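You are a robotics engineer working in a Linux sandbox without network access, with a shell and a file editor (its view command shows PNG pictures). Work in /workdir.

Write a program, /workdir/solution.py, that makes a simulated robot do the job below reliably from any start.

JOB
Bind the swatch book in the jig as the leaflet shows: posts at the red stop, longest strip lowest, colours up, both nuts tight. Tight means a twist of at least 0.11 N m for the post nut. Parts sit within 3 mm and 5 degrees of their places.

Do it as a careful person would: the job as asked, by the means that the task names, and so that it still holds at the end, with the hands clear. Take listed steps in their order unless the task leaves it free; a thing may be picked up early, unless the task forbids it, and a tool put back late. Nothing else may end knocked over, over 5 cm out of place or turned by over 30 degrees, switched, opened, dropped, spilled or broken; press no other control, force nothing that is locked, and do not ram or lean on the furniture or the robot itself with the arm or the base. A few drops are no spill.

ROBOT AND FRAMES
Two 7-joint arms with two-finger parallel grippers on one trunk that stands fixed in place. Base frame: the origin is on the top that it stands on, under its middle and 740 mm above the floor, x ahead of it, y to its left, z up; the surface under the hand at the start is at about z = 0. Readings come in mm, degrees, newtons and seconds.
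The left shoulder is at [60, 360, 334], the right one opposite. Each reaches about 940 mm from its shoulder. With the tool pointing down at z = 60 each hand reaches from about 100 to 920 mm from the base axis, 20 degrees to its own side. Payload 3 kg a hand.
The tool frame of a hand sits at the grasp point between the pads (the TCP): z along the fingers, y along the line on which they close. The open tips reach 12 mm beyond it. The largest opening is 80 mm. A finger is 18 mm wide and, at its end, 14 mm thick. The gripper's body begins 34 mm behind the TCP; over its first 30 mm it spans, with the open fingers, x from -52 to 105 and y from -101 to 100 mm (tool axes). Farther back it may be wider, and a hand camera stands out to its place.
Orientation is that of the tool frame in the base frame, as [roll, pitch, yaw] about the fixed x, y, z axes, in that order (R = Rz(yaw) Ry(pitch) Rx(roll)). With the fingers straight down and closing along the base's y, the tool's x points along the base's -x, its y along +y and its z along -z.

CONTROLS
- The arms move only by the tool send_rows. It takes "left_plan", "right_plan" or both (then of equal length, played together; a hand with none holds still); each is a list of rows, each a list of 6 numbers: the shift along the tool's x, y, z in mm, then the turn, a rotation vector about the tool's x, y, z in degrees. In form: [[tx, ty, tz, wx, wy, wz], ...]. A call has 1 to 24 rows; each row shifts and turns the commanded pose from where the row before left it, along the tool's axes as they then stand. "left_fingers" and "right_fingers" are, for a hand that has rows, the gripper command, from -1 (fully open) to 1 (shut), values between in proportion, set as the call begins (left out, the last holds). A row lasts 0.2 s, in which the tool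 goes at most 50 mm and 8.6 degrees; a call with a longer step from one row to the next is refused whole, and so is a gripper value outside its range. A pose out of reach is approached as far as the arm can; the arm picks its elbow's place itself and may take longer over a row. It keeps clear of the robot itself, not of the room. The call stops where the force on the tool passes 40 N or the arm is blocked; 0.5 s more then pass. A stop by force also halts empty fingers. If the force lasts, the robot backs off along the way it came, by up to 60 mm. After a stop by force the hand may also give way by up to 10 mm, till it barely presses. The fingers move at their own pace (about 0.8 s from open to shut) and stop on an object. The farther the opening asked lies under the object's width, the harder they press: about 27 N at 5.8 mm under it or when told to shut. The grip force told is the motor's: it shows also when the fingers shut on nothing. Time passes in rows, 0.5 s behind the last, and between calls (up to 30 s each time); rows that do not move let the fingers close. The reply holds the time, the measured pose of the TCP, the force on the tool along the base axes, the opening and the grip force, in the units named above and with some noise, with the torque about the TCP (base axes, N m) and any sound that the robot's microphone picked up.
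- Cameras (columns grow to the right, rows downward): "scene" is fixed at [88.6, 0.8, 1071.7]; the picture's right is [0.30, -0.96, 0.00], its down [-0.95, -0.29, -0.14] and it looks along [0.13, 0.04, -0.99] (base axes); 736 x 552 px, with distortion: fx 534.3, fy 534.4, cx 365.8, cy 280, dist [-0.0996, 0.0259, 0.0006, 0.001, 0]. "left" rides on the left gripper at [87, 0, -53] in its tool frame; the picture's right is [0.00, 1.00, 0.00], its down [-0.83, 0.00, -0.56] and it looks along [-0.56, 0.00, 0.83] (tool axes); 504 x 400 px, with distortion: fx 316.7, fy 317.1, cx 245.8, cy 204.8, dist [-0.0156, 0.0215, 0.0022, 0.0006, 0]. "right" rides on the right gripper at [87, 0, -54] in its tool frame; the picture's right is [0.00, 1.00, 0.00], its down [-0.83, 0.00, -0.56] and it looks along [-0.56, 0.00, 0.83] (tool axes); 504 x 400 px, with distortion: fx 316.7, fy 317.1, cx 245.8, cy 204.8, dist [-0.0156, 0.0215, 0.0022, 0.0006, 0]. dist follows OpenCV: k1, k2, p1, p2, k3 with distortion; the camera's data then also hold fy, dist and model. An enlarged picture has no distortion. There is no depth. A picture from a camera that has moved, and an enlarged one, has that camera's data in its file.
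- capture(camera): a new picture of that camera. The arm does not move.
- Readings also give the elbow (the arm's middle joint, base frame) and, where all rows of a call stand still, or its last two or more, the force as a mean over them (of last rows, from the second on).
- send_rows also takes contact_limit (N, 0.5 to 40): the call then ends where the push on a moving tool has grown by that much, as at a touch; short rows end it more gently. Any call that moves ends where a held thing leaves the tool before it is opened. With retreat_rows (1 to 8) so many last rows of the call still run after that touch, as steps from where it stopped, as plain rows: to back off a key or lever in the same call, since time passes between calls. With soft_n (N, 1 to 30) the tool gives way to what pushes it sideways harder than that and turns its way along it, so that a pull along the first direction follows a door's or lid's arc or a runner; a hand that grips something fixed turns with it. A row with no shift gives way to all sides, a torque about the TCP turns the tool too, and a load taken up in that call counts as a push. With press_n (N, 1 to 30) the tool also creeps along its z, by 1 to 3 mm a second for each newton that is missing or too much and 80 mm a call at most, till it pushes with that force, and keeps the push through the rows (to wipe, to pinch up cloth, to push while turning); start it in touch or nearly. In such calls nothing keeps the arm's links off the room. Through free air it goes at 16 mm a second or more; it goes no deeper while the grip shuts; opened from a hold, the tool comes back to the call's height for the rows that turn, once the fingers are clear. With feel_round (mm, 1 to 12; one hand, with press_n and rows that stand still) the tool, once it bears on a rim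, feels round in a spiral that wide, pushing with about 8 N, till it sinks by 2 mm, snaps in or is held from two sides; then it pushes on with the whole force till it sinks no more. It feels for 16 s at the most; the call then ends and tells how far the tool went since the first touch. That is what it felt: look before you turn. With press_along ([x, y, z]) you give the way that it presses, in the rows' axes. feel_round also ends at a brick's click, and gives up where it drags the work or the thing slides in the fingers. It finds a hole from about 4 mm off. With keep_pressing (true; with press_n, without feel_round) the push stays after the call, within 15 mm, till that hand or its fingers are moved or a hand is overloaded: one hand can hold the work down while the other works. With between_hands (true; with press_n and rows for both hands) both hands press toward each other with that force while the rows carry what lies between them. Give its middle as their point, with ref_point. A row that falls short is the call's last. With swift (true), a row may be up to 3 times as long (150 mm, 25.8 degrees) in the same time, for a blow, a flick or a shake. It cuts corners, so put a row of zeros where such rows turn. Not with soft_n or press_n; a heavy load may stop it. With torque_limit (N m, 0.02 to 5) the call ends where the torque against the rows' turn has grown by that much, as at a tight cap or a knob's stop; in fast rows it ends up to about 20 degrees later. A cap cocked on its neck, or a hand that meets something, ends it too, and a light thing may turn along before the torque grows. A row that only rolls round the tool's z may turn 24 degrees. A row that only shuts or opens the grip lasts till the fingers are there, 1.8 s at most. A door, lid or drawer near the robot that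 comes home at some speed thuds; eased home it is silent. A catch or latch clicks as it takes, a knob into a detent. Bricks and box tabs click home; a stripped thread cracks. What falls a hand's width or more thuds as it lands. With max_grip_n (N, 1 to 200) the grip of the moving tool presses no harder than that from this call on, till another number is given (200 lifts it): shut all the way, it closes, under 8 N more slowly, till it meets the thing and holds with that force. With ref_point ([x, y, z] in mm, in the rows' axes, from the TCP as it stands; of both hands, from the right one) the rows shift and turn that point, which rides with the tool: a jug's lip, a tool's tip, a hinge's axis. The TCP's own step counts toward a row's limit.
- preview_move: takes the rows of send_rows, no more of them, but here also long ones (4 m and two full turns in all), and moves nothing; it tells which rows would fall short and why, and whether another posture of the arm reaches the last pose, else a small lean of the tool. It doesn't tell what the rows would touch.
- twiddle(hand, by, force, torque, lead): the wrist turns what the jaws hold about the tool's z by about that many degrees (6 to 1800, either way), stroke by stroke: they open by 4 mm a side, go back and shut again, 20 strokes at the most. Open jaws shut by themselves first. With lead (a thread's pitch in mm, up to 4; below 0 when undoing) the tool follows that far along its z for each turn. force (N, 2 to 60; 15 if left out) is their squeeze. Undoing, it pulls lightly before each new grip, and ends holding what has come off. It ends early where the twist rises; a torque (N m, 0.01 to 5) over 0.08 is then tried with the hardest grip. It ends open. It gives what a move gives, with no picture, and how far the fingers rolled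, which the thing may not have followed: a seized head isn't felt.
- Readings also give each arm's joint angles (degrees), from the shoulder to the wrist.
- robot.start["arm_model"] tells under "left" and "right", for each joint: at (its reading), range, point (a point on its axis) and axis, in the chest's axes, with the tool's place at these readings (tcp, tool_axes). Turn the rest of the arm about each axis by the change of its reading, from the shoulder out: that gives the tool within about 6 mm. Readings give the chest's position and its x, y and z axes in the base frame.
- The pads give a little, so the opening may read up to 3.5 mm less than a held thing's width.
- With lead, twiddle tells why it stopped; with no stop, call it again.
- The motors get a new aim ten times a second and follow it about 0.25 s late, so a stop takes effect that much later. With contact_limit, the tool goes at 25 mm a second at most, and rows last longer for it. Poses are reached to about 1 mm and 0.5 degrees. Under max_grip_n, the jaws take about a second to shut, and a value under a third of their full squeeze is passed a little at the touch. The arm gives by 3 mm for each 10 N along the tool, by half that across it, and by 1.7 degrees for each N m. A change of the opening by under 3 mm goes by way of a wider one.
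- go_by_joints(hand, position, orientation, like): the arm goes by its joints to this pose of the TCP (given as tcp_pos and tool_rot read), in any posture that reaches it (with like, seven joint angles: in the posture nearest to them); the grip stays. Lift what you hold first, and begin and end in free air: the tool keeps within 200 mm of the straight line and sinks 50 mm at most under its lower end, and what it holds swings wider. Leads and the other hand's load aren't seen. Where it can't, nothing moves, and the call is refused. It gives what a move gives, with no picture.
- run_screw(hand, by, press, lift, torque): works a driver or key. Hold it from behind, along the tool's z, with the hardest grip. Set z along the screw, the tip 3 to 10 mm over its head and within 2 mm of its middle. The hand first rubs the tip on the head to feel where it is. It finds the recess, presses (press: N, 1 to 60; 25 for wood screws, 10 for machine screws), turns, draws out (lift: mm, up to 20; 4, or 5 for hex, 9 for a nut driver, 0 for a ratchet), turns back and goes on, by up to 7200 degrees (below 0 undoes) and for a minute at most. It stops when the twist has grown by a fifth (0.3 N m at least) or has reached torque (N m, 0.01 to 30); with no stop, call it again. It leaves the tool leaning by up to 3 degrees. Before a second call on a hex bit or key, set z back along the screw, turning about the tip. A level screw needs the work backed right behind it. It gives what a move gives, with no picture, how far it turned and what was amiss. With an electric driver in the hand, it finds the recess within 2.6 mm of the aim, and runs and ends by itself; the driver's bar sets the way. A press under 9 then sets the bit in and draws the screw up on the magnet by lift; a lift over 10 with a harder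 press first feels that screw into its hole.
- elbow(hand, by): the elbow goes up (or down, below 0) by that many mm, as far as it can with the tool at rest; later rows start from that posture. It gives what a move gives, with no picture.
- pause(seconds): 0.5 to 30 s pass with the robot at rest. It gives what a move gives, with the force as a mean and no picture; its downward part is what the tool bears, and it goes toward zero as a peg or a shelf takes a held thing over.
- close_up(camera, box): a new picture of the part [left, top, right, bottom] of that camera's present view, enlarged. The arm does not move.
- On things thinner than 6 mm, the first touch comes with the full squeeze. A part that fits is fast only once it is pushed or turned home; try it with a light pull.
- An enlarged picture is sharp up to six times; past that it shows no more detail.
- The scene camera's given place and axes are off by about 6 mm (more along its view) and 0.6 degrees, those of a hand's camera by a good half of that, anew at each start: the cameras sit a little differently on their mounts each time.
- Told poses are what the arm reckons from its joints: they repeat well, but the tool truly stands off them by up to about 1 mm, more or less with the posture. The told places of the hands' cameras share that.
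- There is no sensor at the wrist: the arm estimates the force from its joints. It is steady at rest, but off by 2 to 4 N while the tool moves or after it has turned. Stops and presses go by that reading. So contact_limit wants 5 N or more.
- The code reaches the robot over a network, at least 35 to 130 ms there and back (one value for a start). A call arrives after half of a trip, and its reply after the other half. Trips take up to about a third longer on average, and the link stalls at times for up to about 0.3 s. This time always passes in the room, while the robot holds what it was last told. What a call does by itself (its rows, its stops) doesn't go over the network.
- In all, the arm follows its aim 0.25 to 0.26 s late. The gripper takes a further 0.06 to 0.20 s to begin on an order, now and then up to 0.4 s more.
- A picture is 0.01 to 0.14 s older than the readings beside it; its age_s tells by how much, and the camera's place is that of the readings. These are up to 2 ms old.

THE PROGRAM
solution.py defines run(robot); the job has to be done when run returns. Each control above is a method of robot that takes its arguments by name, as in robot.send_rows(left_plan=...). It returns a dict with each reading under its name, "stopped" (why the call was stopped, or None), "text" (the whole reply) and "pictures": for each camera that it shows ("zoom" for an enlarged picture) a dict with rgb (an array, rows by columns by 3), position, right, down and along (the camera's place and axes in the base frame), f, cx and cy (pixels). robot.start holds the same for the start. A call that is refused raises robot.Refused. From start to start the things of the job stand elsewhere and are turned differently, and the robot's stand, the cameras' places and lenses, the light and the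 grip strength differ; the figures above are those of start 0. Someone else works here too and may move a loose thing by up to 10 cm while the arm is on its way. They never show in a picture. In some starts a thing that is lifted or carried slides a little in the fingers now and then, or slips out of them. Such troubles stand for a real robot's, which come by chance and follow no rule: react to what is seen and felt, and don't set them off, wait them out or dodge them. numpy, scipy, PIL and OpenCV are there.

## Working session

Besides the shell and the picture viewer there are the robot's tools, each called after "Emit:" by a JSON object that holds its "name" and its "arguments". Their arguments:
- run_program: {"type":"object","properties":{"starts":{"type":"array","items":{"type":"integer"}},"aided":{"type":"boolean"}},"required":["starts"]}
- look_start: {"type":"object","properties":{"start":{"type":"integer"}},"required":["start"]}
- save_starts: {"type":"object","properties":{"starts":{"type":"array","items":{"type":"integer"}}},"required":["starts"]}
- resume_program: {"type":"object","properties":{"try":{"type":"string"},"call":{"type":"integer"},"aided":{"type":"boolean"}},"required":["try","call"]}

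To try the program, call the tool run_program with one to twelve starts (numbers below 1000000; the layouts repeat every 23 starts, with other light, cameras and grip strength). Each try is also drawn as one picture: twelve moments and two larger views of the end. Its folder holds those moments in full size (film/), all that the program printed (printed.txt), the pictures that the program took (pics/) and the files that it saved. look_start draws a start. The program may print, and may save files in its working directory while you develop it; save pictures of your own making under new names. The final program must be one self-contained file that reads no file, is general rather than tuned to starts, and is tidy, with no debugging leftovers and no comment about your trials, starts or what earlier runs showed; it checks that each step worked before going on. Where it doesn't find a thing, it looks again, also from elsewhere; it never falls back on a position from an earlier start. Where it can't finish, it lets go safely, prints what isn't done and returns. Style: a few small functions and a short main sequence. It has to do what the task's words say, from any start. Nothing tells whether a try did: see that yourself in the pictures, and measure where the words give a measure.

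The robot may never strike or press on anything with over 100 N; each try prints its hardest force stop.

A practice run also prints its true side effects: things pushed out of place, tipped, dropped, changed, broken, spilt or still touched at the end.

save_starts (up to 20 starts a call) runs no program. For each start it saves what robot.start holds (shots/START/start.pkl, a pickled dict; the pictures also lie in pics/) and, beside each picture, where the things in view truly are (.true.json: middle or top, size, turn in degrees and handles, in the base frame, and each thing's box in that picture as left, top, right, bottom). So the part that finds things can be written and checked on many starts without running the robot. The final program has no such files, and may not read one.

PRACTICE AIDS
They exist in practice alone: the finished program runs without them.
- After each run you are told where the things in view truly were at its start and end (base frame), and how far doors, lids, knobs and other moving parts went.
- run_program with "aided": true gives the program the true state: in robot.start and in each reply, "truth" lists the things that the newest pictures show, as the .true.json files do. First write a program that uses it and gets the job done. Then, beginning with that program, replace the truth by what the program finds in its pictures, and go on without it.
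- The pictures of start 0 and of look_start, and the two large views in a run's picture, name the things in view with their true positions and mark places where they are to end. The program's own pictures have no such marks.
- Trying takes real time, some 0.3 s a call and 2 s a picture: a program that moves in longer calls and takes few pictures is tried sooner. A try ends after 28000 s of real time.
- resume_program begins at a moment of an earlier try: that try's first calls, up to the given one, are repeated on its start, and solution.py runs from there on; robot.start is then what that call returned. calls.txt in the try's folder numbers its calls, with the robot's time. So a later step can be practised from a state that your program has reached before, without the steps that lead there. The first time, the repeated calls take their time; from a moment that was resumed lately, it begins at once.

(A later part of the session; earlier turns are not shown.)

```bash
cd /workdir && cat src/e_plan.py src/f_task.py
```

```text
# ---------------------------------------------------------------- choosing a grip

# place: distance from a plate's end with the holes; yaw, lean: of the tool against the part;
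# depth: how far the finger tips reach below the part's frame; span: what the fingers close on.
Grip = namedtuple("Grip", "place yaw lean depth span cost")


def grips(part, pose):
    if part in NUTS:
        ways = [(180, -20, 0), (180, 0, 12), (0, 0, 35)] if tilt(pose) > 45 else [(yaw, 0, 0) for yaw in range(0, 360, 30)]
        return [Grip(part.length / 2, yaw, lean, -5, part.length, cost) for yaw, lean, cost in ways]
    places = [place for place in part.length / 2 + np.arange(-80, 81, 8) if 20 < place < part.length - 9]
    best = part.length / 3 + 14
    edges = [Grip(place, yaw, lean, depth, WIDTH, abs(place - best) / 10 + abs(lean) / 2 + 4 * (depth < 5))
             for place, yaw, lean, depth in product(places, (0, 180), (0, -20, 20), (7, 3))]
    return edges + [Grip(np.mean(HOLES), yaw, 0, -10, 58, -5) for yaw in (90, -90) if part is BACK]


def opening_for(grip):
    return grip.span + (6 if grip.span == WIDTH else 12)


def finger_tips(opening):
    """Points on the end faces of the fingers."""
    return grid((-7, 0, 7), np.outer((-1, 1), opening / 2 + np.array([0, 6, 12])).ravel(), [FINGER_TIP])


def bite(pose, tool):
    """How far the pads reach below the top of a plate, on the worse side."""
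    pads = apply(inverse(pose) @ tool, grid((-7, 7), (-24, 24), [FINGER_TIP]))
    return -pads[:, 2].reshape(2, 2).min(0).max()


def footing(nut):
    """The level frame under the knurl of a nut; if the nut lies on its side, x points to its top."""
    x, y, _ = apply(nut, (0, 0, NUT_KNURL))
    return shift(x, y, apply(nut, (0, 0, NUT_MIDDLE))[2] - NUT_MIDDLE) @ turn(z=heading(nut))


def grasp(part, pose, grip):
    """The tool pose for a grip, as deep as the table allows.

    Where a plate lies rolled with one edge on the table, the fingers stay nearly upright.
    """
    pose = footing(pose) if part in NUTS else pose
    roll = np.degrees(np.arcsin(pose[2, 1]))
    for unroll in (0, np.clip(roll, -3, 3) - roll):
        tool = (pose @ shift(part.length / 2 - grip.place) @ turn(x=unroll) @ turn(z=grip.yaw) @ DOWN
                @ turn(y=grip.lean) @ shift(z=grip.depth + 0.45 * abs(unroll) - FINGER_TIP))
        tool = shift(z=max(0.0, -0.7 - apply(tool, finger_tips(opening_for(grip)))[:, 2].min())) @ tool
        if grip.span != WIDTH or bite(pose, tool) > 2.5:
            break
    return tool


def placings(part, seat, held):
    """The tool poses that put a held part on a seat."""
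    return [seat @ turn(z=yaw) @ inverse(held) for yaw in (range(0, 360, 30) if part in NUTS else [0])]


def placing_cost(arm, obstacles, tool, opening, postures):
    """How awkward it is to let go at a tool pose, coming from one of some postures; inf if it cannot be done."""
    able = arm.postures(tool, raised(tool))
    space = room(obstacles, shift(z=8) @ tool, opening) if able else 0
    if space < 0.5:
        return np.inf
    return 3 / space + 3 * (0 not in able) + 6 * set(able).isdisjoint(postures)


def binding_cost(bench, arm, part, held, postures, obstacles):
    """The least cost of bringing a held part to its seat, and the tool pose there."""
    if abs(held[1, 2]) > 0.1 or held[2, 2] > -0.7 or (part in PLATES[1:] and part.length / 2 - inverse(held)[0, 3] > 95):
        return np.inf, None
    opening = part.length + 12 if part in NUTS else WIDTH + 8
    return min(((placing_cost(arm, obstacles, tool, opening, postures), tool)
                for tool in placings(part, bench.seat(part), held)), key=lambda option: option[0])


def gripping_cost(obstacles, pose, grip, tool):
    """How risky a grip is; BLOCKED or more if the fingers cannot get to it."""
    space = min(room(obstacles, at, opening_for(grip)) for at in (tool, raised(tool)))
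    blocked = space < 0.3 or (grip.span == WIDTH and bite(pose, tool) < 1.8)
    return grip.cost + 8 / max(space, 0.3) + BLOCKED * blocked


def effort(arm, tool):
    way = between(arm.pose, tool)
    return np.linalg.norm(way[:3]) / 400 + np.linalg.norm(way[3:]) / 120


def choose(bench, part, pose, failures):
    """The cheapest cost, arm and grip for a part at a pose. From DETOUR on, the part must be set down between."""
    obstacles, options = bench.obstacles(part), [(np.inf, None, None)]
    for grip in grips(part, pose):
        tool = grasp(part, pose, grip)
        cost = gripping_cost(obstacles, pose, grip, tool)
        for arm in bench.arms:
            postures = arm.postures(tool, raised(tool))
            if postures:
                onward = binding_cost(bench, arm, part, inverse(tool) @ pose, postures, obstacles)[0]
                tried = sum(4 * (abs(old.place - grip.place) < 12) + 3 * ((who, old.yaw) == (arm, grip.yaw))
                            for who, old in failures)
                options.append((cost + min(onward, DETOUR) + tried + effort(arm, tool) + 3 * (0 not in postures), arm, grip))
    return min(options, key=lambda option: option[0])


def bare_spots(bench, part, near):
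    """The poses in which a part would lie free on the bare table, the nearest first."""
    obstacles, height = bench.obstacles(part), 0 if part in NUTS else THICK
    spots = [shift(x, y, height) @ turn(z=yaw) for x, y, yaw in grid(range(140, 460, 20), range(-460, 760, 20), range(0, 360, 90))]
    area = grid(np.linspace(-1, 1, 15) * (part.length / 2 + 20), np.linspace(-1, 1, 9) * (32 if part in NUTS else 48))
    for spot in sorted(spots, key=lambda spot: np.linalg.norm(between(spot, near))):
        if (bench.share_of("table", apply(spot, area)) > 0.98
                and gap(apply(inverse(spot), obstacles), area.min(0), area.max(0) + (0, 0, 60)) > 0):
            yield spot


def free_spot(bench, arm, part, held):
    """A place to set a held part down, if possible one from which it can go straight to its seat."""
    obstacles, usable = bench.obstacles(part), []
    for spot in bare_spots(bench, part, arm.pose @ held):
        if placing_cost(arm, obstacles, spot @ inverse(held), WIDTH + 12, [arm.posture]) < np.inf:
            if choose(bench, part, spot, [])[0] < 25:
                return spot
            usable.append(spot)
    return usable[0] if usable else None


def tipping(bench, arm, nut):
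    """A tipped tool pose low over the bare table, with room for the wrist among the things of the job."""
    obstacles = bench.obstacles(nut)
    for spot, aside in product(bare_spots(bench, nut, level(arm.pose)), (0, -40, 40, -80, 80)):
        upright = shift(*spot[:2, 3], 39) @ turn(z=arm.bearing(spot) + aside) @ DOWN
        tool = upright @ turn(y=TIPPING)
        along, across, _ = apply(inverse(bench.jig) @ tool, (0, 0, -270))
        if (abs(along) < 420 and abs(across) < 240 and abs(arm.last_joint(upright, 0)) < 130 and 0 in arm.postures(shift(z=70) @ upright, tool)
                and min(room(obstacles, tool @ shift(z=-back), WIDTH) for back in (0, 90)) > 0):
            return tool
    return None


def top_of(part, pose):
    return footing(pose) @ shift(z=2 * NUT_MIDDLE) if part in NUTS else level(pose)


def pressing(bench, part, step):
    """The cheapest cost, arm and tool pose with which the finger tips press on a part and slide it by a step."""
    obstacles, options = bench.obstacles(None), []
    for arm, yaw in product(bench.arms, range(0, 360, 15)):
        tool = top_of(part, bench.loose[part]) @ turn(z=yaw) @ DOWN @ shift(z=-FINGER_TIP)
        cost = sum(placing_cost(arm, obstacles, at, PRESS_OPENING, [arm.posture]) for at in (tool, step @ tool))
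        options.append((cost + effort(arm, tool) if arm.postures(tool, step @ tool) else np.inf, arm, tool))
    return min(options, key=lambda option: option[0])


def slides_freely(bench, part, step):
    """Whether a part meets nothing as it slides by a step, and stays on the rails if it lies on them."""
    pose, points = top_of(part, bench.loose[part]), bench.obstacles(part)
    if part in PLATES and pose[2, 3] > 8:
        points = points[points[:, 2] != RAIL_HEIGHT]
        before, after = (abs(between(bench.jig, at)[1]) for at in (pose, step @ pose))
        if after > max(14, before + 2):
            return False
    corner = np.array([part.length / 2, min(part.length, WIDTH) / 2, 50])
    gaps = [gap(apply(inverse(shift(*share * step[:3, 3]) @ pose), points), -corner, corner) for share in np.linspace(0, 1, 6)]
    return min(gaps) >= min(gaps[0] - 0.5, 2)


def clearing(bench, part):
    """What to slide, this part or a neighbour, and the shortest step that lets the fingers at this part."""
    near = [other for other, pose in bench.loose.items() if close(pose, bench.loose[part], 130, 181)]
    for distance in (10, 20, 40, 80, 120):
        options = []
        for other, angle in product(near, np.radians(np.arange(0, 360, 45) + heading(bench.jig))):
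            before, step = bench.loose[other], shift(distance * np.cos(angle), distance * np.sin(angle))
            cost = pressing(bench, other, step)[0] if slides_freely(bench, other, step) else np.inf
            if cost < np.inf:
                bench.loose[other] = step @ before
                options.append((cost + choose(bench, part, bench.loose[part], [])[0], other, step))
                bench.loose[other] = before
        cost, other, step = min(options, key=lambda option: option[0], default=(np.inf, None, None))
        if cost < BLOCKED:
            return other, step
    raise Unfinished("no grip on it is in reach")


# ---------------------------------------------------------------- handling parts

def in_hand(arm, part, held, view=None):
    """The pose of a held part in the tool frame, or None if it is gone."""
    if not arm.loaded:
        return None
    view = view or arm.look()
    guesses = [arm.pose @ turn(y=lean) @ held for lean in ((0, -8, 8) if part in PLATES else [0])]
    fit = fit_part(view, part, guesses, 4) or fit_part(view, part, guesses, 10)
    return inverse(arm.pose) @ fit.pose if fit else held


def pick(bench, arm, part, grip):
    """Grips a part under the hand and lifts it; gives its pose in the tool frame, or None."""
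    above = grasp(part, bench.loose[part], grip) @ shift(z=-28)
    if not (arm.move(raised(above), above, opening=opening_for(grip)) and bench.sight(part, arm.look())):
        return None
    pose = bench.loose[part]
    tool = grasp(part, pose, grip)
    start = tool @ shift(z=-11 if grip.span == WIDTH else -20)
    if not (close(tool @ shift(z=-28), above, 6, 6) and arm.ease(start)):
        return None
    arm.move(tool, pace=2, contact_limit=8)
    if between(arm.pose, tool)[2] < 2.2 or (grip.span == WIDTH and bite(pose, arm.pose) > 1):
        arm.fingers(0)
        if arm.stopped:
            arm.fingers(0)
        if -8 < arm.opening - grip.span < 2:
            held = inverse(arm.pose) @ pose
            arm.move(shift(z=30) @ arm.pose, pace=10)
            return in_hand(arm, part, held)
        arm.fingers(max(opening_for(grip), arm.opening + 6))
    arm.move(above)
    return None


def hover(bench, arm, part, tool):
    """Brings a hand over a tool pose and looks; tells whether the part is there."""
    bench.make_way_for(arm)
    return arm.travel(raised(tool), tool, opening=80) and bench.sight(part, arm.look())


def slide(bench, part, step):
    """Presses the finger tips on a part and slides it along."""
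    _, arm, tool = pressing(bench, part, step)
    bench.make_way_for(arm)
    if arm.travel(shift(z=10) @ tool, tool, step @ tool, opening=PRESS_OPENING):
        arm.move(shift(z=-5) @ tool, pace=2, contact_limit=6)
        arm.move(arm.pose, arm.pose, arm.pose, step @ arm.pose, pace=3, press_n=7)
        bench.loose[part] = step @ bench.loose[part]
    arm.move(raised(arm.pose), pace=15)


def make_room(bench, part):
    """Has a close look at a part that seems hemmed in and, if it is, slides it or its neighbour aside."""
    _, arm, tool = pressing(bench, part, shift())
    if hover(bench, arm, part, tool) and choose(bench, part, bench.loose[part], [])[0] >= BLOCKED:
        slide(bench, *clearing(bench, part))


def fetch(bench, part, failures):
    """One try at picking a part up; gives the arm and the part's pose in its tool frame, which is None if it failed."""
    held = None
    for looks in range(4):
        cost, arm, grip = choose(bench, part, bench.loose[part], failures)
        if cost >= BLOCKED:
            make_room(bench, part)
            return None, None
        tool = grasp(part, bench.loose[part], grip)
        if looks and close(arm.pose, raised(tool), 40, 35) and arm.reaches(tool, arm.posture):
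            held = pick(bench, arm, part, grip)
            break
        if not hover(bench, arm, part, tool):
            break
    if held is None:
        failures.append((arm, grip))
    return arm, held


def resting(part, seat, held):
    """The tool pose that brings a held part as near its seat as the finger tips allow."""
    tool = seat @ inverse(held)
    tips = apply(inverse(held), grid((-7, 7), (-40, 40), [FINGER_TIP]))[:, 2].min()
    return shift(z=max(0.3, 0.8 - tips - (0 if part in NUTS else THICK))) @ tool


def let_go(arm):
    if arm.loaded:
        arm.fingers(arm.opening + 9)
    arm.move(raised(arm.pose), pace=15)


def set_down(bench, arm, part, held):
    """Lays a held part on the bare table."""
    if part in NUTS:
        held = inverse(arm.pose) @ footing(arm.pose @ held)
    spot = free_spot(bench, arm, part, held)
    bench.loose[part] = spot = bench.loose[part] if spot is None else spot
    tool = resting(part, spot, held)
    if arm.travel(shift(z=8) @ tool, tool):
        arm.move(tool, pace=2, contact_limit=8)
    elif arm.loaded:
        arm.move(shift(z=tool[2, 3] - arm.pose[2, 3]) @ arm.pose, pace=5, contact_limit=8)
    let_go(arm)


def tip_over(bench, arm, nut):
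    """Gives a toppled nut a quarter turn towards its foot and lets it go just above the table."""
    tool = tipping(bench, arm, nut)
    if tool is None:
        return
    above = shift(z=70) @ tool
    if arm.travel(above @ turn(y=-TIPPING), tool) and arm.move(above, tool, contact_limit=10):
        arm.fingers(WIDTH)
        bench.loose[nut] = level(tool, 0)
    if tilt(arm.pose) > 10:
        arm.move(above, above @ turn(y=-TIPPING))


def look_at_book(bench, arm, part, held, tool):
    """Carries a part to just beside its seat and measures it and the book in one picture."""
    middle = apply(inverse(tool) @ bench.book, (np.mean(hole_places(BACK)), 0, 0))
    obstacles = bench.obstacles(part)
    stands = [raised(tool @ shift(middle[0] - ahead, middle[1] + aside), 85)
              for ahead in (35, 10) for aside in (-55, 55)] + [raised(tool)]
    stand = min(stands, key=lambda stand: (not arm.postures(stand, tool), room(obstacles, stand, WIDTH) < 5))
    if not (arm.travel(stand, tool) or (arm.loaded and arm.travel(raised(tool), tool))):
        return None
    view = arm.look()
    held = in_hand(arm, part, held, view)
    if held is not None:
        view.hide(apply(arm.pose @ held, np.r_[surface(part), surface(part) - (0, 0, THICK)]))
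        bench.note_book(view)
    return held


def lay_in_jig(bench, arm, part, held):
    """Lowers the back cover and rubs it round under a light push till it is between the stops."""
    seat = bench.seat(part)
    if not arm.ease(shift(z=5) @ seat @ inverse(held)):
        return False
    arm.move(seat @ inverse(held), pace=2, contact_limit=8)
    corners = [(-2, -2), (-2, 2), (2, 2), (2, -2), (0, 0)]
    arm.move(arm.pose, arm.pose, arm.pose, press_n=6)
    height = arm.pose[2, 3] - (seat @ inverse(held))[2, 3]
    arm.move(*[seat @ shift(x, y, height) @ inverse(held) for x, y in corners], pace=0.85, press_n=6)
    return True


def thread(bench, arm, part, held):
    """Lowers a plate over both posts; tells whether they have come through its holes."""
    seat = bench.seat(part)
    tips = POST_HEIGHT - THICK * (PLATES.index(part) - 1)
    for x, y in AIMS:
        tool = seat @ shift(x, y) @ inverse(held)
        if not arm.ease(shift(z=tips + 2) @ tool):
            return False
        arm.move(shift(z=tips - 6) @ tool, pace=1.5, contact_limit=8)
        held = in_hand(arm, part, held)
        if held is None:
            return False
        holes = apply(inverse(seat) @ arm.pose @ held, grid(hole_places(part), [0]))
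        if holes[:, 2].max() < tips - 3 and abs(holes[:, 1]).max() < 3:
            end = resting(part, seat @ shift(x / 2, y / 2), held)
            if not arm.move(end, pace=4, contact_limit=12):
                arm.move(end, pace=4, contact_limit=8)
            return True
        arm.move(shift(z=8) @ arm.pose)
    return False


def turn_tight(bench, arm, nut):
    """Turns the nut between the fingers till the twist stops them; gives how far that was, or None."""
    rolled = 0
    for _ in range(6):
        reply = arm.read(arm.robot.twiddle(hand=arm.side, by=720, force=15, torque=TWIST, lead=PITCH))
        rolled += reply["fingers rolled"]
        if arm.stopped:
            return rolled if "torque asked" in arm.stopped else None
        if arm.pose[2, 3] - FINGER_TIP < bench.seat(nut)[2, 3] + 3:
            break
    return None


def screw_on(bench, arm, part, held):
    """Sets a nut on the tip of its post and runs it down; tells whether the tip went in."""
    seat = bench.seat(part)
    tip = POST_HEIGHT - THICK * (len(PLATES) - 1)
    for x, y in AIMS:
        tool = min(placings(part, seat @ shift(x, y), held), key=lambda tool: abs(between(arm.pose, tool)[5]))
        if not arm.ease(shift(z=tip + 3) @ tool):
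            return False
        arm.move(shift(z=3) @ tool, pace=1.5, contact_limit=8)
        held = in_hand(arm, part, held)
        if held is None:
            return False
        if between(seat, arm.pose @ held)[2] < tip - 2.5:
            turn_tight(bench, arm, part)
            return True
        arm.move(shift(z=8) @ arm.pose)
    return False


def deliver(bench, arm, part, held):
    """Puts a held part in its place or, failing that, on the table, and looks where it has ended up."""
    put = lay_in_jig if part is BACK else screw_on if part in NUTS else thread
    cost, tool = binding_cost(bench, arm, part, held, [arm.posture], bench.obstacles(part))
    if cost < np.inf:
        seen = look_at_book(bench, arm, part, held, tool)
        if seen is not None and put(bench, arm, part, seen):
            bench.loose[part] = bench.seat(part)
            let_go(arm)
    elif held[2, 2] > -0.7:
        tip_over(bench, arm, part)
    if arm.loaded:
        set_down(bench, arm, part, held)
    arm.move(raised(arm.pose), opening=80)
    bench.sight(part, arm.look())


def bind(bench, part):
    """Brings one part to its place in the book, trying again till it is seen there."""
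    failures = []
    for _ in range(16):
        if part not in bench.loose:
            bench.search(part)
        arm, held = fetch(bench, part, failures)
        if held is not None:
            deliver(bench, arm, part, held)
        if part in bench.bound:
            return
    raise Unfinished("I could not bring it to its place")


def try_nut(bench, nut):
    """Takes hold of a nut on its post and tightens it; tells whether it was tight already."""
    obstacles = bench.obstacles(nut)
    options = [(arm, grasp(nut, bench.seat(nut), grip)) for arm in bench.arms for grip in grips(nut, bench.seat(nut))]
    arm, tool = min(options, key=lambda option: effort(*option) + placing_cost(
        option[0], obstacles, option[1], nut.length + 14, [option[0].posture]))
    bench.make_way_for(arm)
    if not (arm.travel(shift(z=30) @ tool, tool, opening=nut.length + 14) and arm.move(tool, pace=4, contact_limit=10)):
        raise Unfinished("I cannot get at the " + nut.name)
    rolled = turn_tight(bench, arm, nut)
    let_go(arm)
    return rolled is not None and rolled < 20


def tighten(bench):
    """Tries both nuts in turn till neither gives any more."""
    if not any(all([try_nut(bench, nut) for nut in NUTS]) for _ in range(4)):
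        raise Unfinished("the nuts do not get tight")


def run(robot):
    bench = Bench(robot)
    try:
        for part in PLATES + NUTS:
            bind(bench, part)
        tighten(bench)
        print("The swatch book is bound.")
    except (Unfinished, robot.Refused) as reason:
        left = [part.name for part in PLATES + NUTS if part not in bench.bound] + ["tightening the nuts"]
        print(f"Stopped at: {left[0]} ({reason}). Not done: {', '.join(left)}.")
    for arm in bench.arms:
        arm.park()
```

```bash
cd /workdir && for f in dev/hooks.py dev/mkd.sh dev/mk.sh dev/ed.py dev/sm.py dev/lg.sh dev/tr.sh dev/ov.py dev/t4.py dev/t5.py dev/res.py dev/x6.py; do echo "### $f"; cat $f; done; ls dev runs shots 2>/dev/null | head -120; nproc
```

```text
### dev/hooks.py

# ---- practice-only logging
import pickle as _pk, sys as _sys, time as _time
np.set_printoptions(precision=2, suppress=True, linewidth=220)
_LOG = open('log.txt', 'w'); _N = [0]; _T = [0]
def dbg(*a):
    print(f'[{_N[0]} {_T[0]:.0f}s]', *a, file=_LOG, flush=True)
def PV(T): return None if T is None else np.r_[T[:3, 3], heading(T), np.degrees(np.arccos(np.clip(T[2, 2], -1, 1)))]
class _Spy:
    def __init__(s, r): s._r = r; s.start = r.start; s.Refused = r.Refused
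    def __getattr__(s, n):
        def f(**k):
            _N[0] += 1
            fr = _sys._getframe(1); who = []
            while fr and len(who) < 4: who.append(fr.f_code.co_name); fr = fr.f_back
            try: r = getattr(s._r, n)(**k)
            except s._r.Refused as e:
                dbg('  REFUSED', n, e); raise
            _T[0] = r.get('t', _T[0])
            h = k.get('hand') or ('left' if 'left_plan' in k else 'right')
            if n == 'preview_move': dbg('  preview', h, r['text'][:230])
            elif n in ('close_up', 'capture'):
                s.truth = r.get('truth')
                if s.truth: print(_N[0], [(t['name'][:4] + str(max(t['size'])), t.get('centre'), t.get('yaw'), t.get('tilt')) for t in s.truth if t['name'] in ('back cover', 'front cover', 'colour strip', 'post nut')], file=open('truth.txt', 'a'))
            else:
                extra = [l for l in r['text'].split('\n') if not l.startswith(('t:', 'left_', 'right_', 'chest', 'left joints', 'right joints'))]
                dbg('  ', '<'.join(w for w in who if w not in ('move', '_run', 'run', 'g', '<genexpr>', '<module>')), h[0], r[h + '_tcp_pos'], r[h + '_tool_rot'], 'F', r[h + '_ft_force'], 'w', r[h + '_gripper_width'], 'q', [round(q) for q in r[h + '_joint angles']], {a: b for a, b in k.items() if not a.endswith(('plan', 'fingers')) and a not in ('hand', 'position', 'orientation', 'like')} or '', extra or '', 'STOP' if r.get('stopped') else '')
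            return r
        return f
_vi = View.__init__
def _vinit(self, picture, camera, balance, fingers=()):
    _vi(self, picture, camera, balance, fingers); self.n = _N[0]
    _pk.dump((picture, camera, balance, fingers), open(f'v{_N[0]:03d}.pkl', 'wb'))
View.__init__ = _vinit
_fo = fit_outline; _bf = best_fit; _deep = [0]; _FITS = open('fits.pkl', 'wb')
def _note(view, outline, fit, guess):
    if fit.pose is None: return
    fr = _sys._getframe(2); who = fr.f_code.co_name
    if who == 'fit_nut': return
    if who == 'fit_part':
        who = _CALLER.f_code.co_name + ' ' + fr.f_locals['part'].name
        if who.startswith('find_part') and fit.quality < .55: return
        if who.startswith('sight') and _CALLER.f_locals['part'] != fr.f_locals['part']: return
    dbg('  FIT', who, 'view', view.n, PV(fit.pose), 'q %.2f' % fit.quality, 'moved', between(guess, fit.pose) if guess is not None else '')
    _pk.dump((view.n, who, fit.quality, fit.pose, guess, np.vstack([view.project(apply(fit.pose, e[:, :3])) for e, _ in outline(apply(inverse(fit.pose), view.camera[:3, 3]))])), _FITS); _FITS.flush()
def fit_outline(view, outline, guess, *a):
    fit = _fo(view, outline, guess, *a)
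    if not _deep[0]: _note(view, outline, fit, guess)
    return fit
def best_fit(view, outline, guesses, *a):
    guesses = list(guesses)
    _deep[0] += 1; fit = _bf(view, outline, guesses, *a); _deep[0] -= 1
    _note(view, outline, fit, guesses[0] if guesses else None); return fit
_fp = fit_part
def fit_part(view, part, guesses, *a):
    _fp.__globals__['_CALLER'] = _sys._getframe(1)
    fit = _fp(view, part, guesses, *a)
    if part in NUTS and fit: (lambda: _note(view, nut_outline, fit, guesses[0]))()
    return fit
def _show(x):
    if isinstance(x, np.ndarray): return str(PV(x)) if x.shape == (4, 4) else str(x)
    if isinstance(x, Arm): return x.side + str(x.posture)
    if isinstance(x, Part): return x.name
    if isinstance(x, (float, np.floating)): return '%.1f' % x
    if isinstance(x, tuple): return '(' + ' '.join(map(_show, x)) + ')'
    return '' if isinstance(x, (Bench, View, list)) else str(x)
def _trace(name):
    f = globals()[name]
    def g(*a, **k):
        if _sys._getframe(1).f_code.co_name == 'free_spot': return f(*a, **k)
        if name == 'bind': dbg('=====', a[1].name)
        r = f(*a, **k); dbg('>>', name, *[_show(x) for x in a if isinstance(x, (Arm, Part))], '->', _show(r)); return r
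    globals()[name] = g
for _n in 'bind choose pick free_spot set_down look_at_book lay_in_jig thread screw_on try_nut turn_tight slide clearing tipping tip_over make_room'.split():
    if _n in globals(): _trace(_n)
_run = run
def run(robot):
    t = _time.process_time()
    try: _run(_Spy(robot))
    finally: dbg('cpu', _time.process_time() - t)
### dev/mkd.sh
#!/bin/sh
cd /workdir; dev/mk.sh src/[a-f]_*.py dev/hooks.py "$@"; python -m pyflakes solution.py 2>/dev/null | head
### dev/mk.sh
#!/bin/sh
cd /workdir; cat "$@" > solution.py; python -c "import ast;ast.parse(open('solution.py').read())"
### dev/ed.py
def edit(p,*pairs):
    p='/workdir/'+p;s=open(p).read()
    for a,b in zip(pairs[::2],pairs[1::2]):
        assert s.count(a)==1,(p,s.count(a),a)
        s=s.replace(a,b)
    open(p,'w').write(s)
def swap(p,name,text,indent=''):
    """replace the def called name by text"""
    import re
    p='/workdir/'+p;s=open(p).read()
    m=re.search(rf'^{indent}def {name}\(.*?(?=\n\n+{indent}\S|\n\n+\S|\n*\Z)',s,re.S|re.M);assert m,name
    open(p,'w').write(s[:m.start()]+text.strip('\n')+s[m.end():])
### dev/sm.py
# one line per run: the calls each part took and what went amiss
import sys,re
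for d in sys.argv[1:]:
    out=[];cur=None
    for l in open(f'/workdir/runs/{d}/log.txt'):
        m=re.match(r'\[(\d+) ',l)
        if not m:continue
        n=int(m[1]);ev=None
        if '=====' in l: cur=[l.split('===== ')[1][:3]+'@%d'%n];out.append(cur);continue
        if '>> pick' in l: ev=re.search(r'pick (\w)\D+?(-?\d)',l).expand(r'\1\2')+('!' if 'None' in l else '')
        elif '>> look_at_book' in l and 'None' in l: ev='LOST%d'%n
        elif re.search('>> (thread|screw_on|lay_in_jig|is_seated|try_nut).*False',l): ev=l.split()[3].upper()+str(n)
        elif '>> set_down' in l: ev='setdown%d'%n
        elif '>> turn_tight' in l: ev='T'+l.split('-> ')[1].strip().replace('.0','')
        elif '>> ' in l and l.split()[3] in ('slide','tip_over','make_room'): ev=l.split()[3]+str(n)
        elif 'REFUSED' in l: ev='ref%d'%n
        elif 'out of reach' in l: ev='short%d'%n
        elif 'search' in l and not any(e.startswith('search') for e in cur[-1:]) and n>20: ev='search%d'%n
        elif 'STOP' in l and 'as much as was asked' not in l and 'torque asked' not in l: ev='STOP%d'%n
        elif 'sound' in l or 'heard' in l: ev='snd%d'%n
        if ev and cur is not None: cur.append(ev)
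    print(d,'|',' '.join(c[0]+':'+','.join(c[1:14])+('..' if len(c)>14 else '') for c in out),'| end',n,l.split()[-1][:5])
### dev/lg.sh
#!/bin/bash
# lg.sh rundir from to [width] [exclude-regex]: log lines by call number, compacted
awk -v a=$2 -v b=$3 '{n=substr($1,2)+0; if(n>=a&&n<=b)print}' /workdir/runs/$1/log.txt | grep -vE "${5:-ease<}" | sed -E "s/^\[([0-9]+) [0-9]+s\]/\1/; s/the commanded pose now lies[^\"']*//; s/the force on the tool changed by as much as was asked/LIMIT/; s/, / /g; s/ +/ /g; s/\[ /[/g; s/<bind//; s/'s line as far along as the tool got//; s/(right|left) hand out of reach approached as far as the arm can/SHORT/; s/(<[a-z_]+)(<[a-z_]+)+/\1/; s/'contact_limit': /cl/; s/'stops so far[^']*'//; s/ F \[[^]]*\]//; s/go_by_joints it found no way there; nothing moved/gj noway/" | cut -c1-${4:-220}
### dev/tr.sh
#!/bin/bash
# tr.sh rundir from to name-regex
awk -v a=$2 -v b=$3 '$1>=a&&$1<=b' /workdir/runs/$1/truth.txt | grep -oE "^[0-9]+|\('($4)[^)]*\)" | tr '\n' ' ' | sed -E "s/\.0//g; s/[,']//g"; echo
### dev/ov.py
# usage: ov.py rundir cols scale view...
import sys,pickle,cv2,numpy as np
sys.path.insert(0,'/workdir');from mont import mont
d=sys.argv[1];F=[]
with open(d+'/fits.pkl','rb') as f:
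    while True:
        try:F.append(pickle.load(f))
        except EOFError:break
s=float(sys.argv[3]);ims=[]
import glob
V=[int(f[-7:-4]) for f in glob.glob(d+'/v*.pkl')]
for n in map(int,sys.argv[4:]):
    n=min(V,key=lambda v:abs(v-n))
    p=pickle.load(open(f'{d}/v{n:03d}.pkl','rb'))[0]
    im=cv2.resize(p['rgb'],None,fx=s,fy=s,interpolation=cv2.INTER_CUBIC if s>1 else cv2.INTER_AREA)
    for k,who,q,_,_,uv in F:
        if k==n:
            for u in np.clip(uv,-2000,2000):cv2.circle(im,tuple(np.round(((u+.5)*s-.5)*16).astype(int).tolist()),8,(0,255,255) if q>.58 else (255,0,255),-1,cv2.LINE_AA,4)
    cv2.putText(im,str(n),(5,18),0,.6,(255,255,0),2);ims.append(im)
mont(ims,'/tmp/a.png',int(sys.argv[2]))
### dev/t4.py
# re-run recorded close-range plate fits with the present vision code
import pickle,sys,glob,numpy as np
for f in sorted(glob.glob('/workdir/src/[a-f]_*.py')): exec(compile(open(f).read(),f,'exec'))
np.set_printoptions(precision=1,suppress=True,linewidth=200)
def PV(T): return None if T is None else np.r_[T[:3, 3], heading(T), tilt(T)]
def fits(d):
    with open(d+'/fits.pkl','rb') as f:
        while True:
            try:yield pickle.load(f)
            except EOFError:return
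def view(d,n): return View(*pickle.load(open(f'{d}/v{n:03d}.pkl','rb')))
if __name__=='__main__':
  d=sys.argv[1]
  for n,who,q,pose,guess,uv in fits(d):
    if who.startswith(tuple(sys.argv[2].split(','))):
        part=[p for p in PLATES+NUTS if who.endswith(p.name)][0];v=view(d,n)
        f=fit_part(v,part,[guess],4 if 'hand' in who else 8)
        print(n,who[:14],'%.2f'%q,between(guess,pose),'->',f and '%.2f'%f.quality,f and between(guess,f.pose))
### dev/t5.py
# offline survey from a run's recorded views
import sys;sys.path.insert(0,'/workdir/dev')
exec(open('/workdir/dev/t4.py').read().split("if __name__")[0])
import re,os,time
class Rb: pass
def load(d,nv=4):
    d='/workdir/runs/'+d;r=Rb();r.start=pickle.load(open('/workdir/shots/0/start.pkl','rb'))
    b=Bench(r);views=[view(d,int(f[-7:-4])) for f in sorted(glob.glob(d+'/v*.pkl'))[:nv]]
    for v in views:b.chart(v)
    b.note_jig(views)
    for p in PLATES+NUTS:b.find(p,views)
    return b,views
if __name__=='__main__':
  for d in sys.argv[1:]:
    b,views=load(d);lf=b.leaflets();lf=lf[lf[:,2]==0]
    print('==',d,PV(b.jig),'leaf',lf[::8,:2].astype(int).tolist())
    for p in PLATES+NUTS:
        if p not in b.loose:print('  missing',p.name);continue
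        t=time.time();c,a,g=choose(b,p,b.loose[p],[])
        tool=grasp(p,b.loose[p],g) if a else None
        print('  ',p.name[:6],PV(b.loose[p]).round().astype(int),round(c,1),a and a.side[0],g and tuple(g[:4]),a and set(a.postures(tool,raised(tool))),a and 'tilt %.0f'%tilt(tool))
        del b.loose[p];b.bound.append(p)
### dev/res.py
AM={'left': {'at': [14.73, -47.01, -47.47, 163.24, -38.76, 59.33, 0.37], 'range': [[-164.0, 164.0], [-99.0, 99.0], [-164.0, 164.0], [6.0, 174.0], [-164.0, 164.0], [-33.0, 179.0], [-209.0, 119.0]], 'point': [[60.0, 360.0, 0.0], [60.0, 360.0, 0.0], [-163.5, 418.8, 215.5], [-111.3, 467.9, 256.3], [252.1, 516.9, 115.6], [252.1, 516.9, 115.6], [340.1, 516.2, 8.6]], 'axis': [[0.0, 0.0, -1.0], [0.2543, 0.9671, 0.0], [0.7074, -0.186, -0.6819], [-0.3141, 0.7815, -0.539], [-0.8599, 0.0063, 0.5104], [0.0069, 1.0, -0.0008], [0.0003, 0.0008, 1.0]], 'slides': [False, False, False, False, False, False, False], 'tcp': [340.0, 516.2, -91.4], 'tool_axes': [[-1.0, 0.0004, 0.0003], [0.0004, 1.0, -0.0008], [-0.0003, -0.0008, -1.0]]}, 'right': {'at': [35.39, 15.01, 4.34, 98.26, -1.22, 66.74, 40.08], 'range': [[-164.0, 164.0], [-99.0, 99.0], [-164.0, 164.0], [6.0, 174.0], [-164.0, 164.0], [-33.0, 179.0], [-209.0, 119.0]], 'point': [[60.0, -360.0, 0.0], [60.0, -360.0, 0.0], [126.7, -312.6, 305.2], [187.9, -261.5, 283.9], [484.0, -14.8, 208.3], [484.0, -14.8, 208.3], [551.4, 41.9, 101.3]], 'axis': [[0.0, 0.0, 1.0], [-0.5791, 0.8153, 0.0], [0.2112, 0.15, 0.9659], [-0.6371, 0.7705, 0.0196], [0.7033, 0.5915, -0.3944], [-0.6437, 0.7653, 0.0001], [0.0004, 0.0004, -1.0]], 'slides': [False, False, False, False, False, False, False], 'tcp': [551.4, 42.0, 1.3], 'tool_axes': [[-1.0, 0.0003, -0.0004], [0.0003, 1.0, 0.0004], [0.0004, 0.0004, -1.0]]}}

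def tool_at(x,y,z,yaw=0,lean=0): return shift(x,y,z)@turn(z=yaw)@DOWN@turn(y=lean)
def mkarms(robot):
    s=dict(robot.start)
    s['arm_model']=AM;s['chest position']=[0,0,334]
    s['pictures']={h:robot.capture(camera=h)['pictures'][h] for h in('left','right')}
    robot.start=s
    return Arm(robot,'left'),Arm(robot,'right')
def gj(a,t,like):
    ang=Rotation.from_matrix(t[:3,:3]).as_euler("xyz",degrees=True)
    try:
        a.read(a.robot.go_by_joints(hand=a.side,position=t[:3,3].tolist(),orientation=ang.tolist(),like=[float(x) for x in like]));return True
    except a.robot.Refused: return False
### dev/x6.py
import re
def run(robot):
    robot=_Spy(robot)
    L,R=mkarms(robot);L.posture=-1;p=L.pose
    L.read(robot.elbow(hand='left',by=30))
    L.move(shift(z=-3)@p)
    gj(L,p,[5,12,-30,158,-150,-15,L.joints[6]+25])
    L.move(shift(z=-3)@p);L.move(raised(p))
    for b in (20,55,85):
      for rel in (0,45,90,-45):
        t=lambda r,z:L.base@turn(z=b)@shift(r,0,z)@turn(z=180+rel)@DOWN
        if not L.move(t(240,90)):continue
        gj(L,L.pose,[-b+30,12,-35,158,-150,-15,L.joints[6]])
        for z in (90,50,14):
            a=between(L.pose,t(240,z));c=between(t(240,z),t(120,z))
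            tx=robot._r.preview_move(left_plan=[a.tolist()]+[(c/12).tolist()]*12)['text']
            dbg('PV',b,rel,z,tx[:260])
dev:
am.py
base0.py
cal.py
col.py
ed.py
fin.py
geo.py
hooks.py
jig.py
kin.py
lay.py
lg.sh
mk.sh
mkd.sh
mount0.npy
mount1.npy
ov.py
res.py
show.py
sm.py
src_015b
src_old
t1.py
t10.py
t2.py
t3.py
t4.py
t5.py
t6.py
t7.py
t8.py
t9.py
tr.sh
tri.py
x1.py
x2.py
x3.py
x4.py
x5.py
x6.py

runs:
002_start0
003_start0
004_start0
005_start0
006_start0
006_start10
006_start2
006_start24
006_start3
006_start6
006_start9
007_start5
008_start5
009_start0
009_start5
009_start7
010_start7
011_start5
012_start7
013_start5
014_start7
015_start0
015_start2
015_start3
015_start4
015_start6
015_start8
016_start0
016_start7
017_start0
017_start7
018_start2
018_start3
018_start4
018_start6
018_start7
018_start8
019_start8

shots:
0
1
10
11
2
3
4
5
6
7
8
9
2
```

View /workdir/start0/pics/000_scene.png

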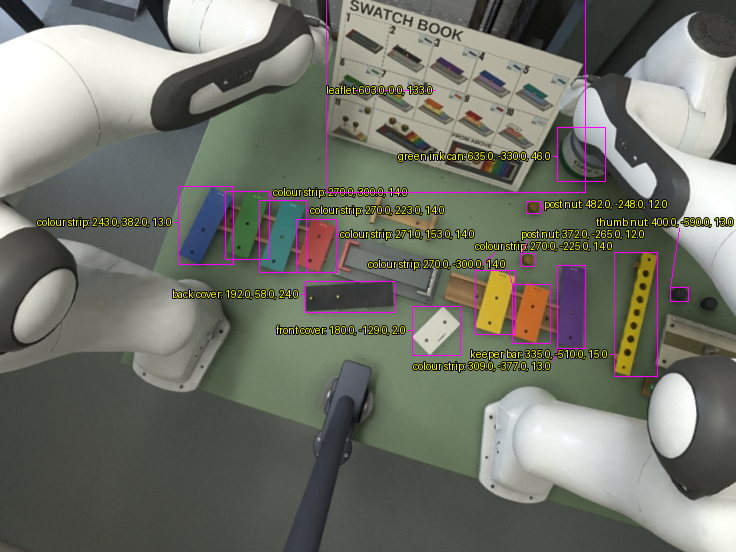

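```bash
cd /workdir && python dev/sm.py 018_start2 018_start3 018_start4 018_start6 018_start7 018_start8; cat dev/lay.py | head -40; python dev/lay.py 2>&1 | head -60
```

```text
018_start2 | bac@0:search22,l0 pur@60:l0 blu@96:l0 tea@130:l-1 gre@155:l-1 yel@181:l-1 ora@206:l0 red@241:l-1 fro@266:l-1,search294,short308,ref311,ref312,short313,ref316,ref317,short318,make_room318,ref321,ref322,short323.. | end 534 69.68
018_start3 | bac@0:l0 pur@45:l0,setdown71,l1 blu@113:l0,setdown132,STOP147,l0 tea@173:l-1 gre@198:l0 yel@232:slide251,make_room251,l-1 ora@294:l1,STOP319,LOST319,l-1 red@348:l-1 fro@373:l0 fir@408:l-1,STOP421,LOST421,search425,l0,tip_over449,setdown453,l0,tip_over467,setdown471,l0,tip_over485,setdown489.. | end 718 164.4
018_start4 | bac@0:l0 pur@45:l0,setdown64,l0 blu@99:l0 tea@133:l-1 gre@158:l-1 yel@184:l0 ora@222:l0 red@257:l-1 fro@282:l-1 fir@307:l0,T2187 sec@345:l0,STOP397,TNone,STOP406,slide406,make_room406,slide414,make_room414,short417,short420,short423,make_room423,short424.. | end 511 71.56
018_start6 | bac@0:l0,short35,LAY_IN_JIG35,setdown39,l1,short61,short62 pur@66:l0 blu@101:l-1 tea@126:l-1!,l-1 gre@162:l-1 yel@188:l-1 ora@213:l0 red@247:l1 fro@272:l-1 fir@303:l0,TNone sec@342:l0,T2162,T212,TRY_NUT397,T2,T2,T2 | end 413 59.38
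018_start7 | bac@0:l0 pur@49:l0,STOP66,LOST66,l0 blu@99:l0 tea@133:make_room135,l-1 gre@160:l-1,STOP174,LOST174,slide193,make_room193,l1 yel@218:l0 ora@253:l0 red@289:l1 fro@314:l-1 fir@352:l0,T2209 sec@390:l1,STOP411,TNone,l1,tip_over426,setdown430,l1,tip_over444,setdown448,l1,tip_over462,setdown466,l1.. | end 688 131.0
018_start8 | bac@0:l0 pur@42:l0 blu@77:slide88,make_room88,STOP99,l0!,l0 tea@132:STOP145,l0 gre@167:l0 yel@201:l1,STOP230,LOST233,search237,l0,STOP275,THREAD275,setdown279,l-1 ora@306:l0,STOP332,THREAD332,setdown336,l-1,STOP357,THREAD357 red@359:short360,ref362,short363,ref365,short366,make_room366,short367,ref369,short370,ref372,short373,make_room373,short374.. | end 475 80.61
import json,glob,sys
for s in map(int,sys.argv[1:]):
    seen={}
    for f in glob.glob(f'shots/{s}/**/*.true.json',recursive=True):
        for t in json.load(open(f))['things']:
            p=t.get('centre') or t.get('top')
            seen[(t['name'],tuple(round(x) for x in p))]=t
    out=[]
    for (n,p),t in sorted(seen.items(),key=lambda kv:-kv[0][1][1]):
        if any(k in n for k in('strip','cover','post nut','leaflet')):
            L=max(t['size'])
            if 'strip' in n and p[2]==14 and abs(t['yaw'])<3 and abs(p[0]-270)<6: continue
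            out.append(f"{n.split()[-1][:3] if 'cover' not in n else n[:4]}{L if 'strip' in n else ''}{list(p)}@{t['yaw']:.0f}".replace(' ','').replace('.0','')+(f"/{t['tilt']}" if t.get('tilt') else ''))
    print(s,' '.join(out))
```

```bash
cd /workdir && grep -n "=====" runs/018_start6/log.txt | tail -3; dev/lg.sh 018_start6 400 520 230 | head -110
```

```text
418:[272 383s] ===== front cover
457:[303 427s] ===== first nut
505:[342 739s] ===== second nut
400 turn_tight<try_nut l [271.5 320.4 60.0] [-179.9 -0.1 -9.1] w 36.2 q [-16 12 41 161 138 -12 56] {'by': 720 'force': 15 'torque': 0.16 'lead': 1.0} ['fingers rolled: 2.0' 'strokes: 2' 'stopped: the twist at the wrist rose to the
400 >> turn_tight left1 second nut -> 2.0
401 let_go<try_nut l [271.0 319.9 89.8] [-179.8 -0.1 -9.2] w 36.2 q [-39 8 59 160 154 -18 35] 
401 >> try_nut second nut -> True
402 glide<travel l [270.6 373.8 89.8] [179.8 0.0 0.6] w 37.3 q [-53 8 57 160 158 -17 25] 
403 try_nut l [270.8 373.4 60.5] [179.9 -0.1 0.1] w 37.3 q [-30 12 40 162 141 -12 48] {cl10} 
404 turn_tight<try_nut l [270.8 372.4 60.4] [179.9 -0.3 -12.8] w 37.3 q [-32 12 43 163 137 -12 40] {'by': 720 'force': 15 'torque': 0.16 'lead': 1.0} ['fingers rolled: 2.0' 'strokes: 2' 'stopped: the twist at the wrist rose to the
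404 >> turn_tight left1 first nut -> 2.0
405 let_go<try_nut l [270.7 371.9 89.8] [-179.9 -0.3 -12.9] w 37.3 q [-57 8 63 160 154 -17 18] 
405 >> try_nut first nut -> True
406 glide<travel l [271.2 321.1 90.1] [179.9 0.0 0.8] w 37.3 q [-39 8 58 159 156 -18 42] 
407 try_nut l [271.4 322.1 60.1] [179.8 0.1 0.2] w 37.3 q [-18 12 41 161 140 -12 63] {cl10} 
408 turn_tight<try_nut l [270.9 320.4 59.7] [179.9 0.1 -12.8] w 37.3 q [-19 13 44 162 135 -12 56] {'by': 720 'force': 15 'torque': 0.16 'lead': 1.0} ['fingers rolled: 2.0' 'strokes: 2' 'stopped: the twist at the wrist rose to the 
408 >> turn_tight left1 second nut -> 2.0
409 let_go<try_nut l [271.0 321.0 90.4] [180.0 0.1 -12.9] w 37.3 q [-44 9 64 160 152 -18 34] 
409 >> try_nut second nut -> True
410 glide<change_posture l [222.1 550.3 124.7] [-179.9 -0.2 -118.4] w 37.3 q [-127 23 91 157 133 -33 -113] 
411 swing<change_posture l [278.9 669.1 96.6] [-174.4 14.5 -118.0] w 37.3 q [-88 7 45 161 64 -5 -48] 
412 swing<change_posture l [286.1 629.4 134.8] [-179.7 0.0 -116.9] w 37.3 q [-51 -9 1 165 1 24 12] 
413 glide<travel l [241.0 671.2 300.1] [179.9 0.1 -119.9] w 37.3 q [-54 -32 -5 154 -4 57 3] 
413 cpu 59.383277088999996
```

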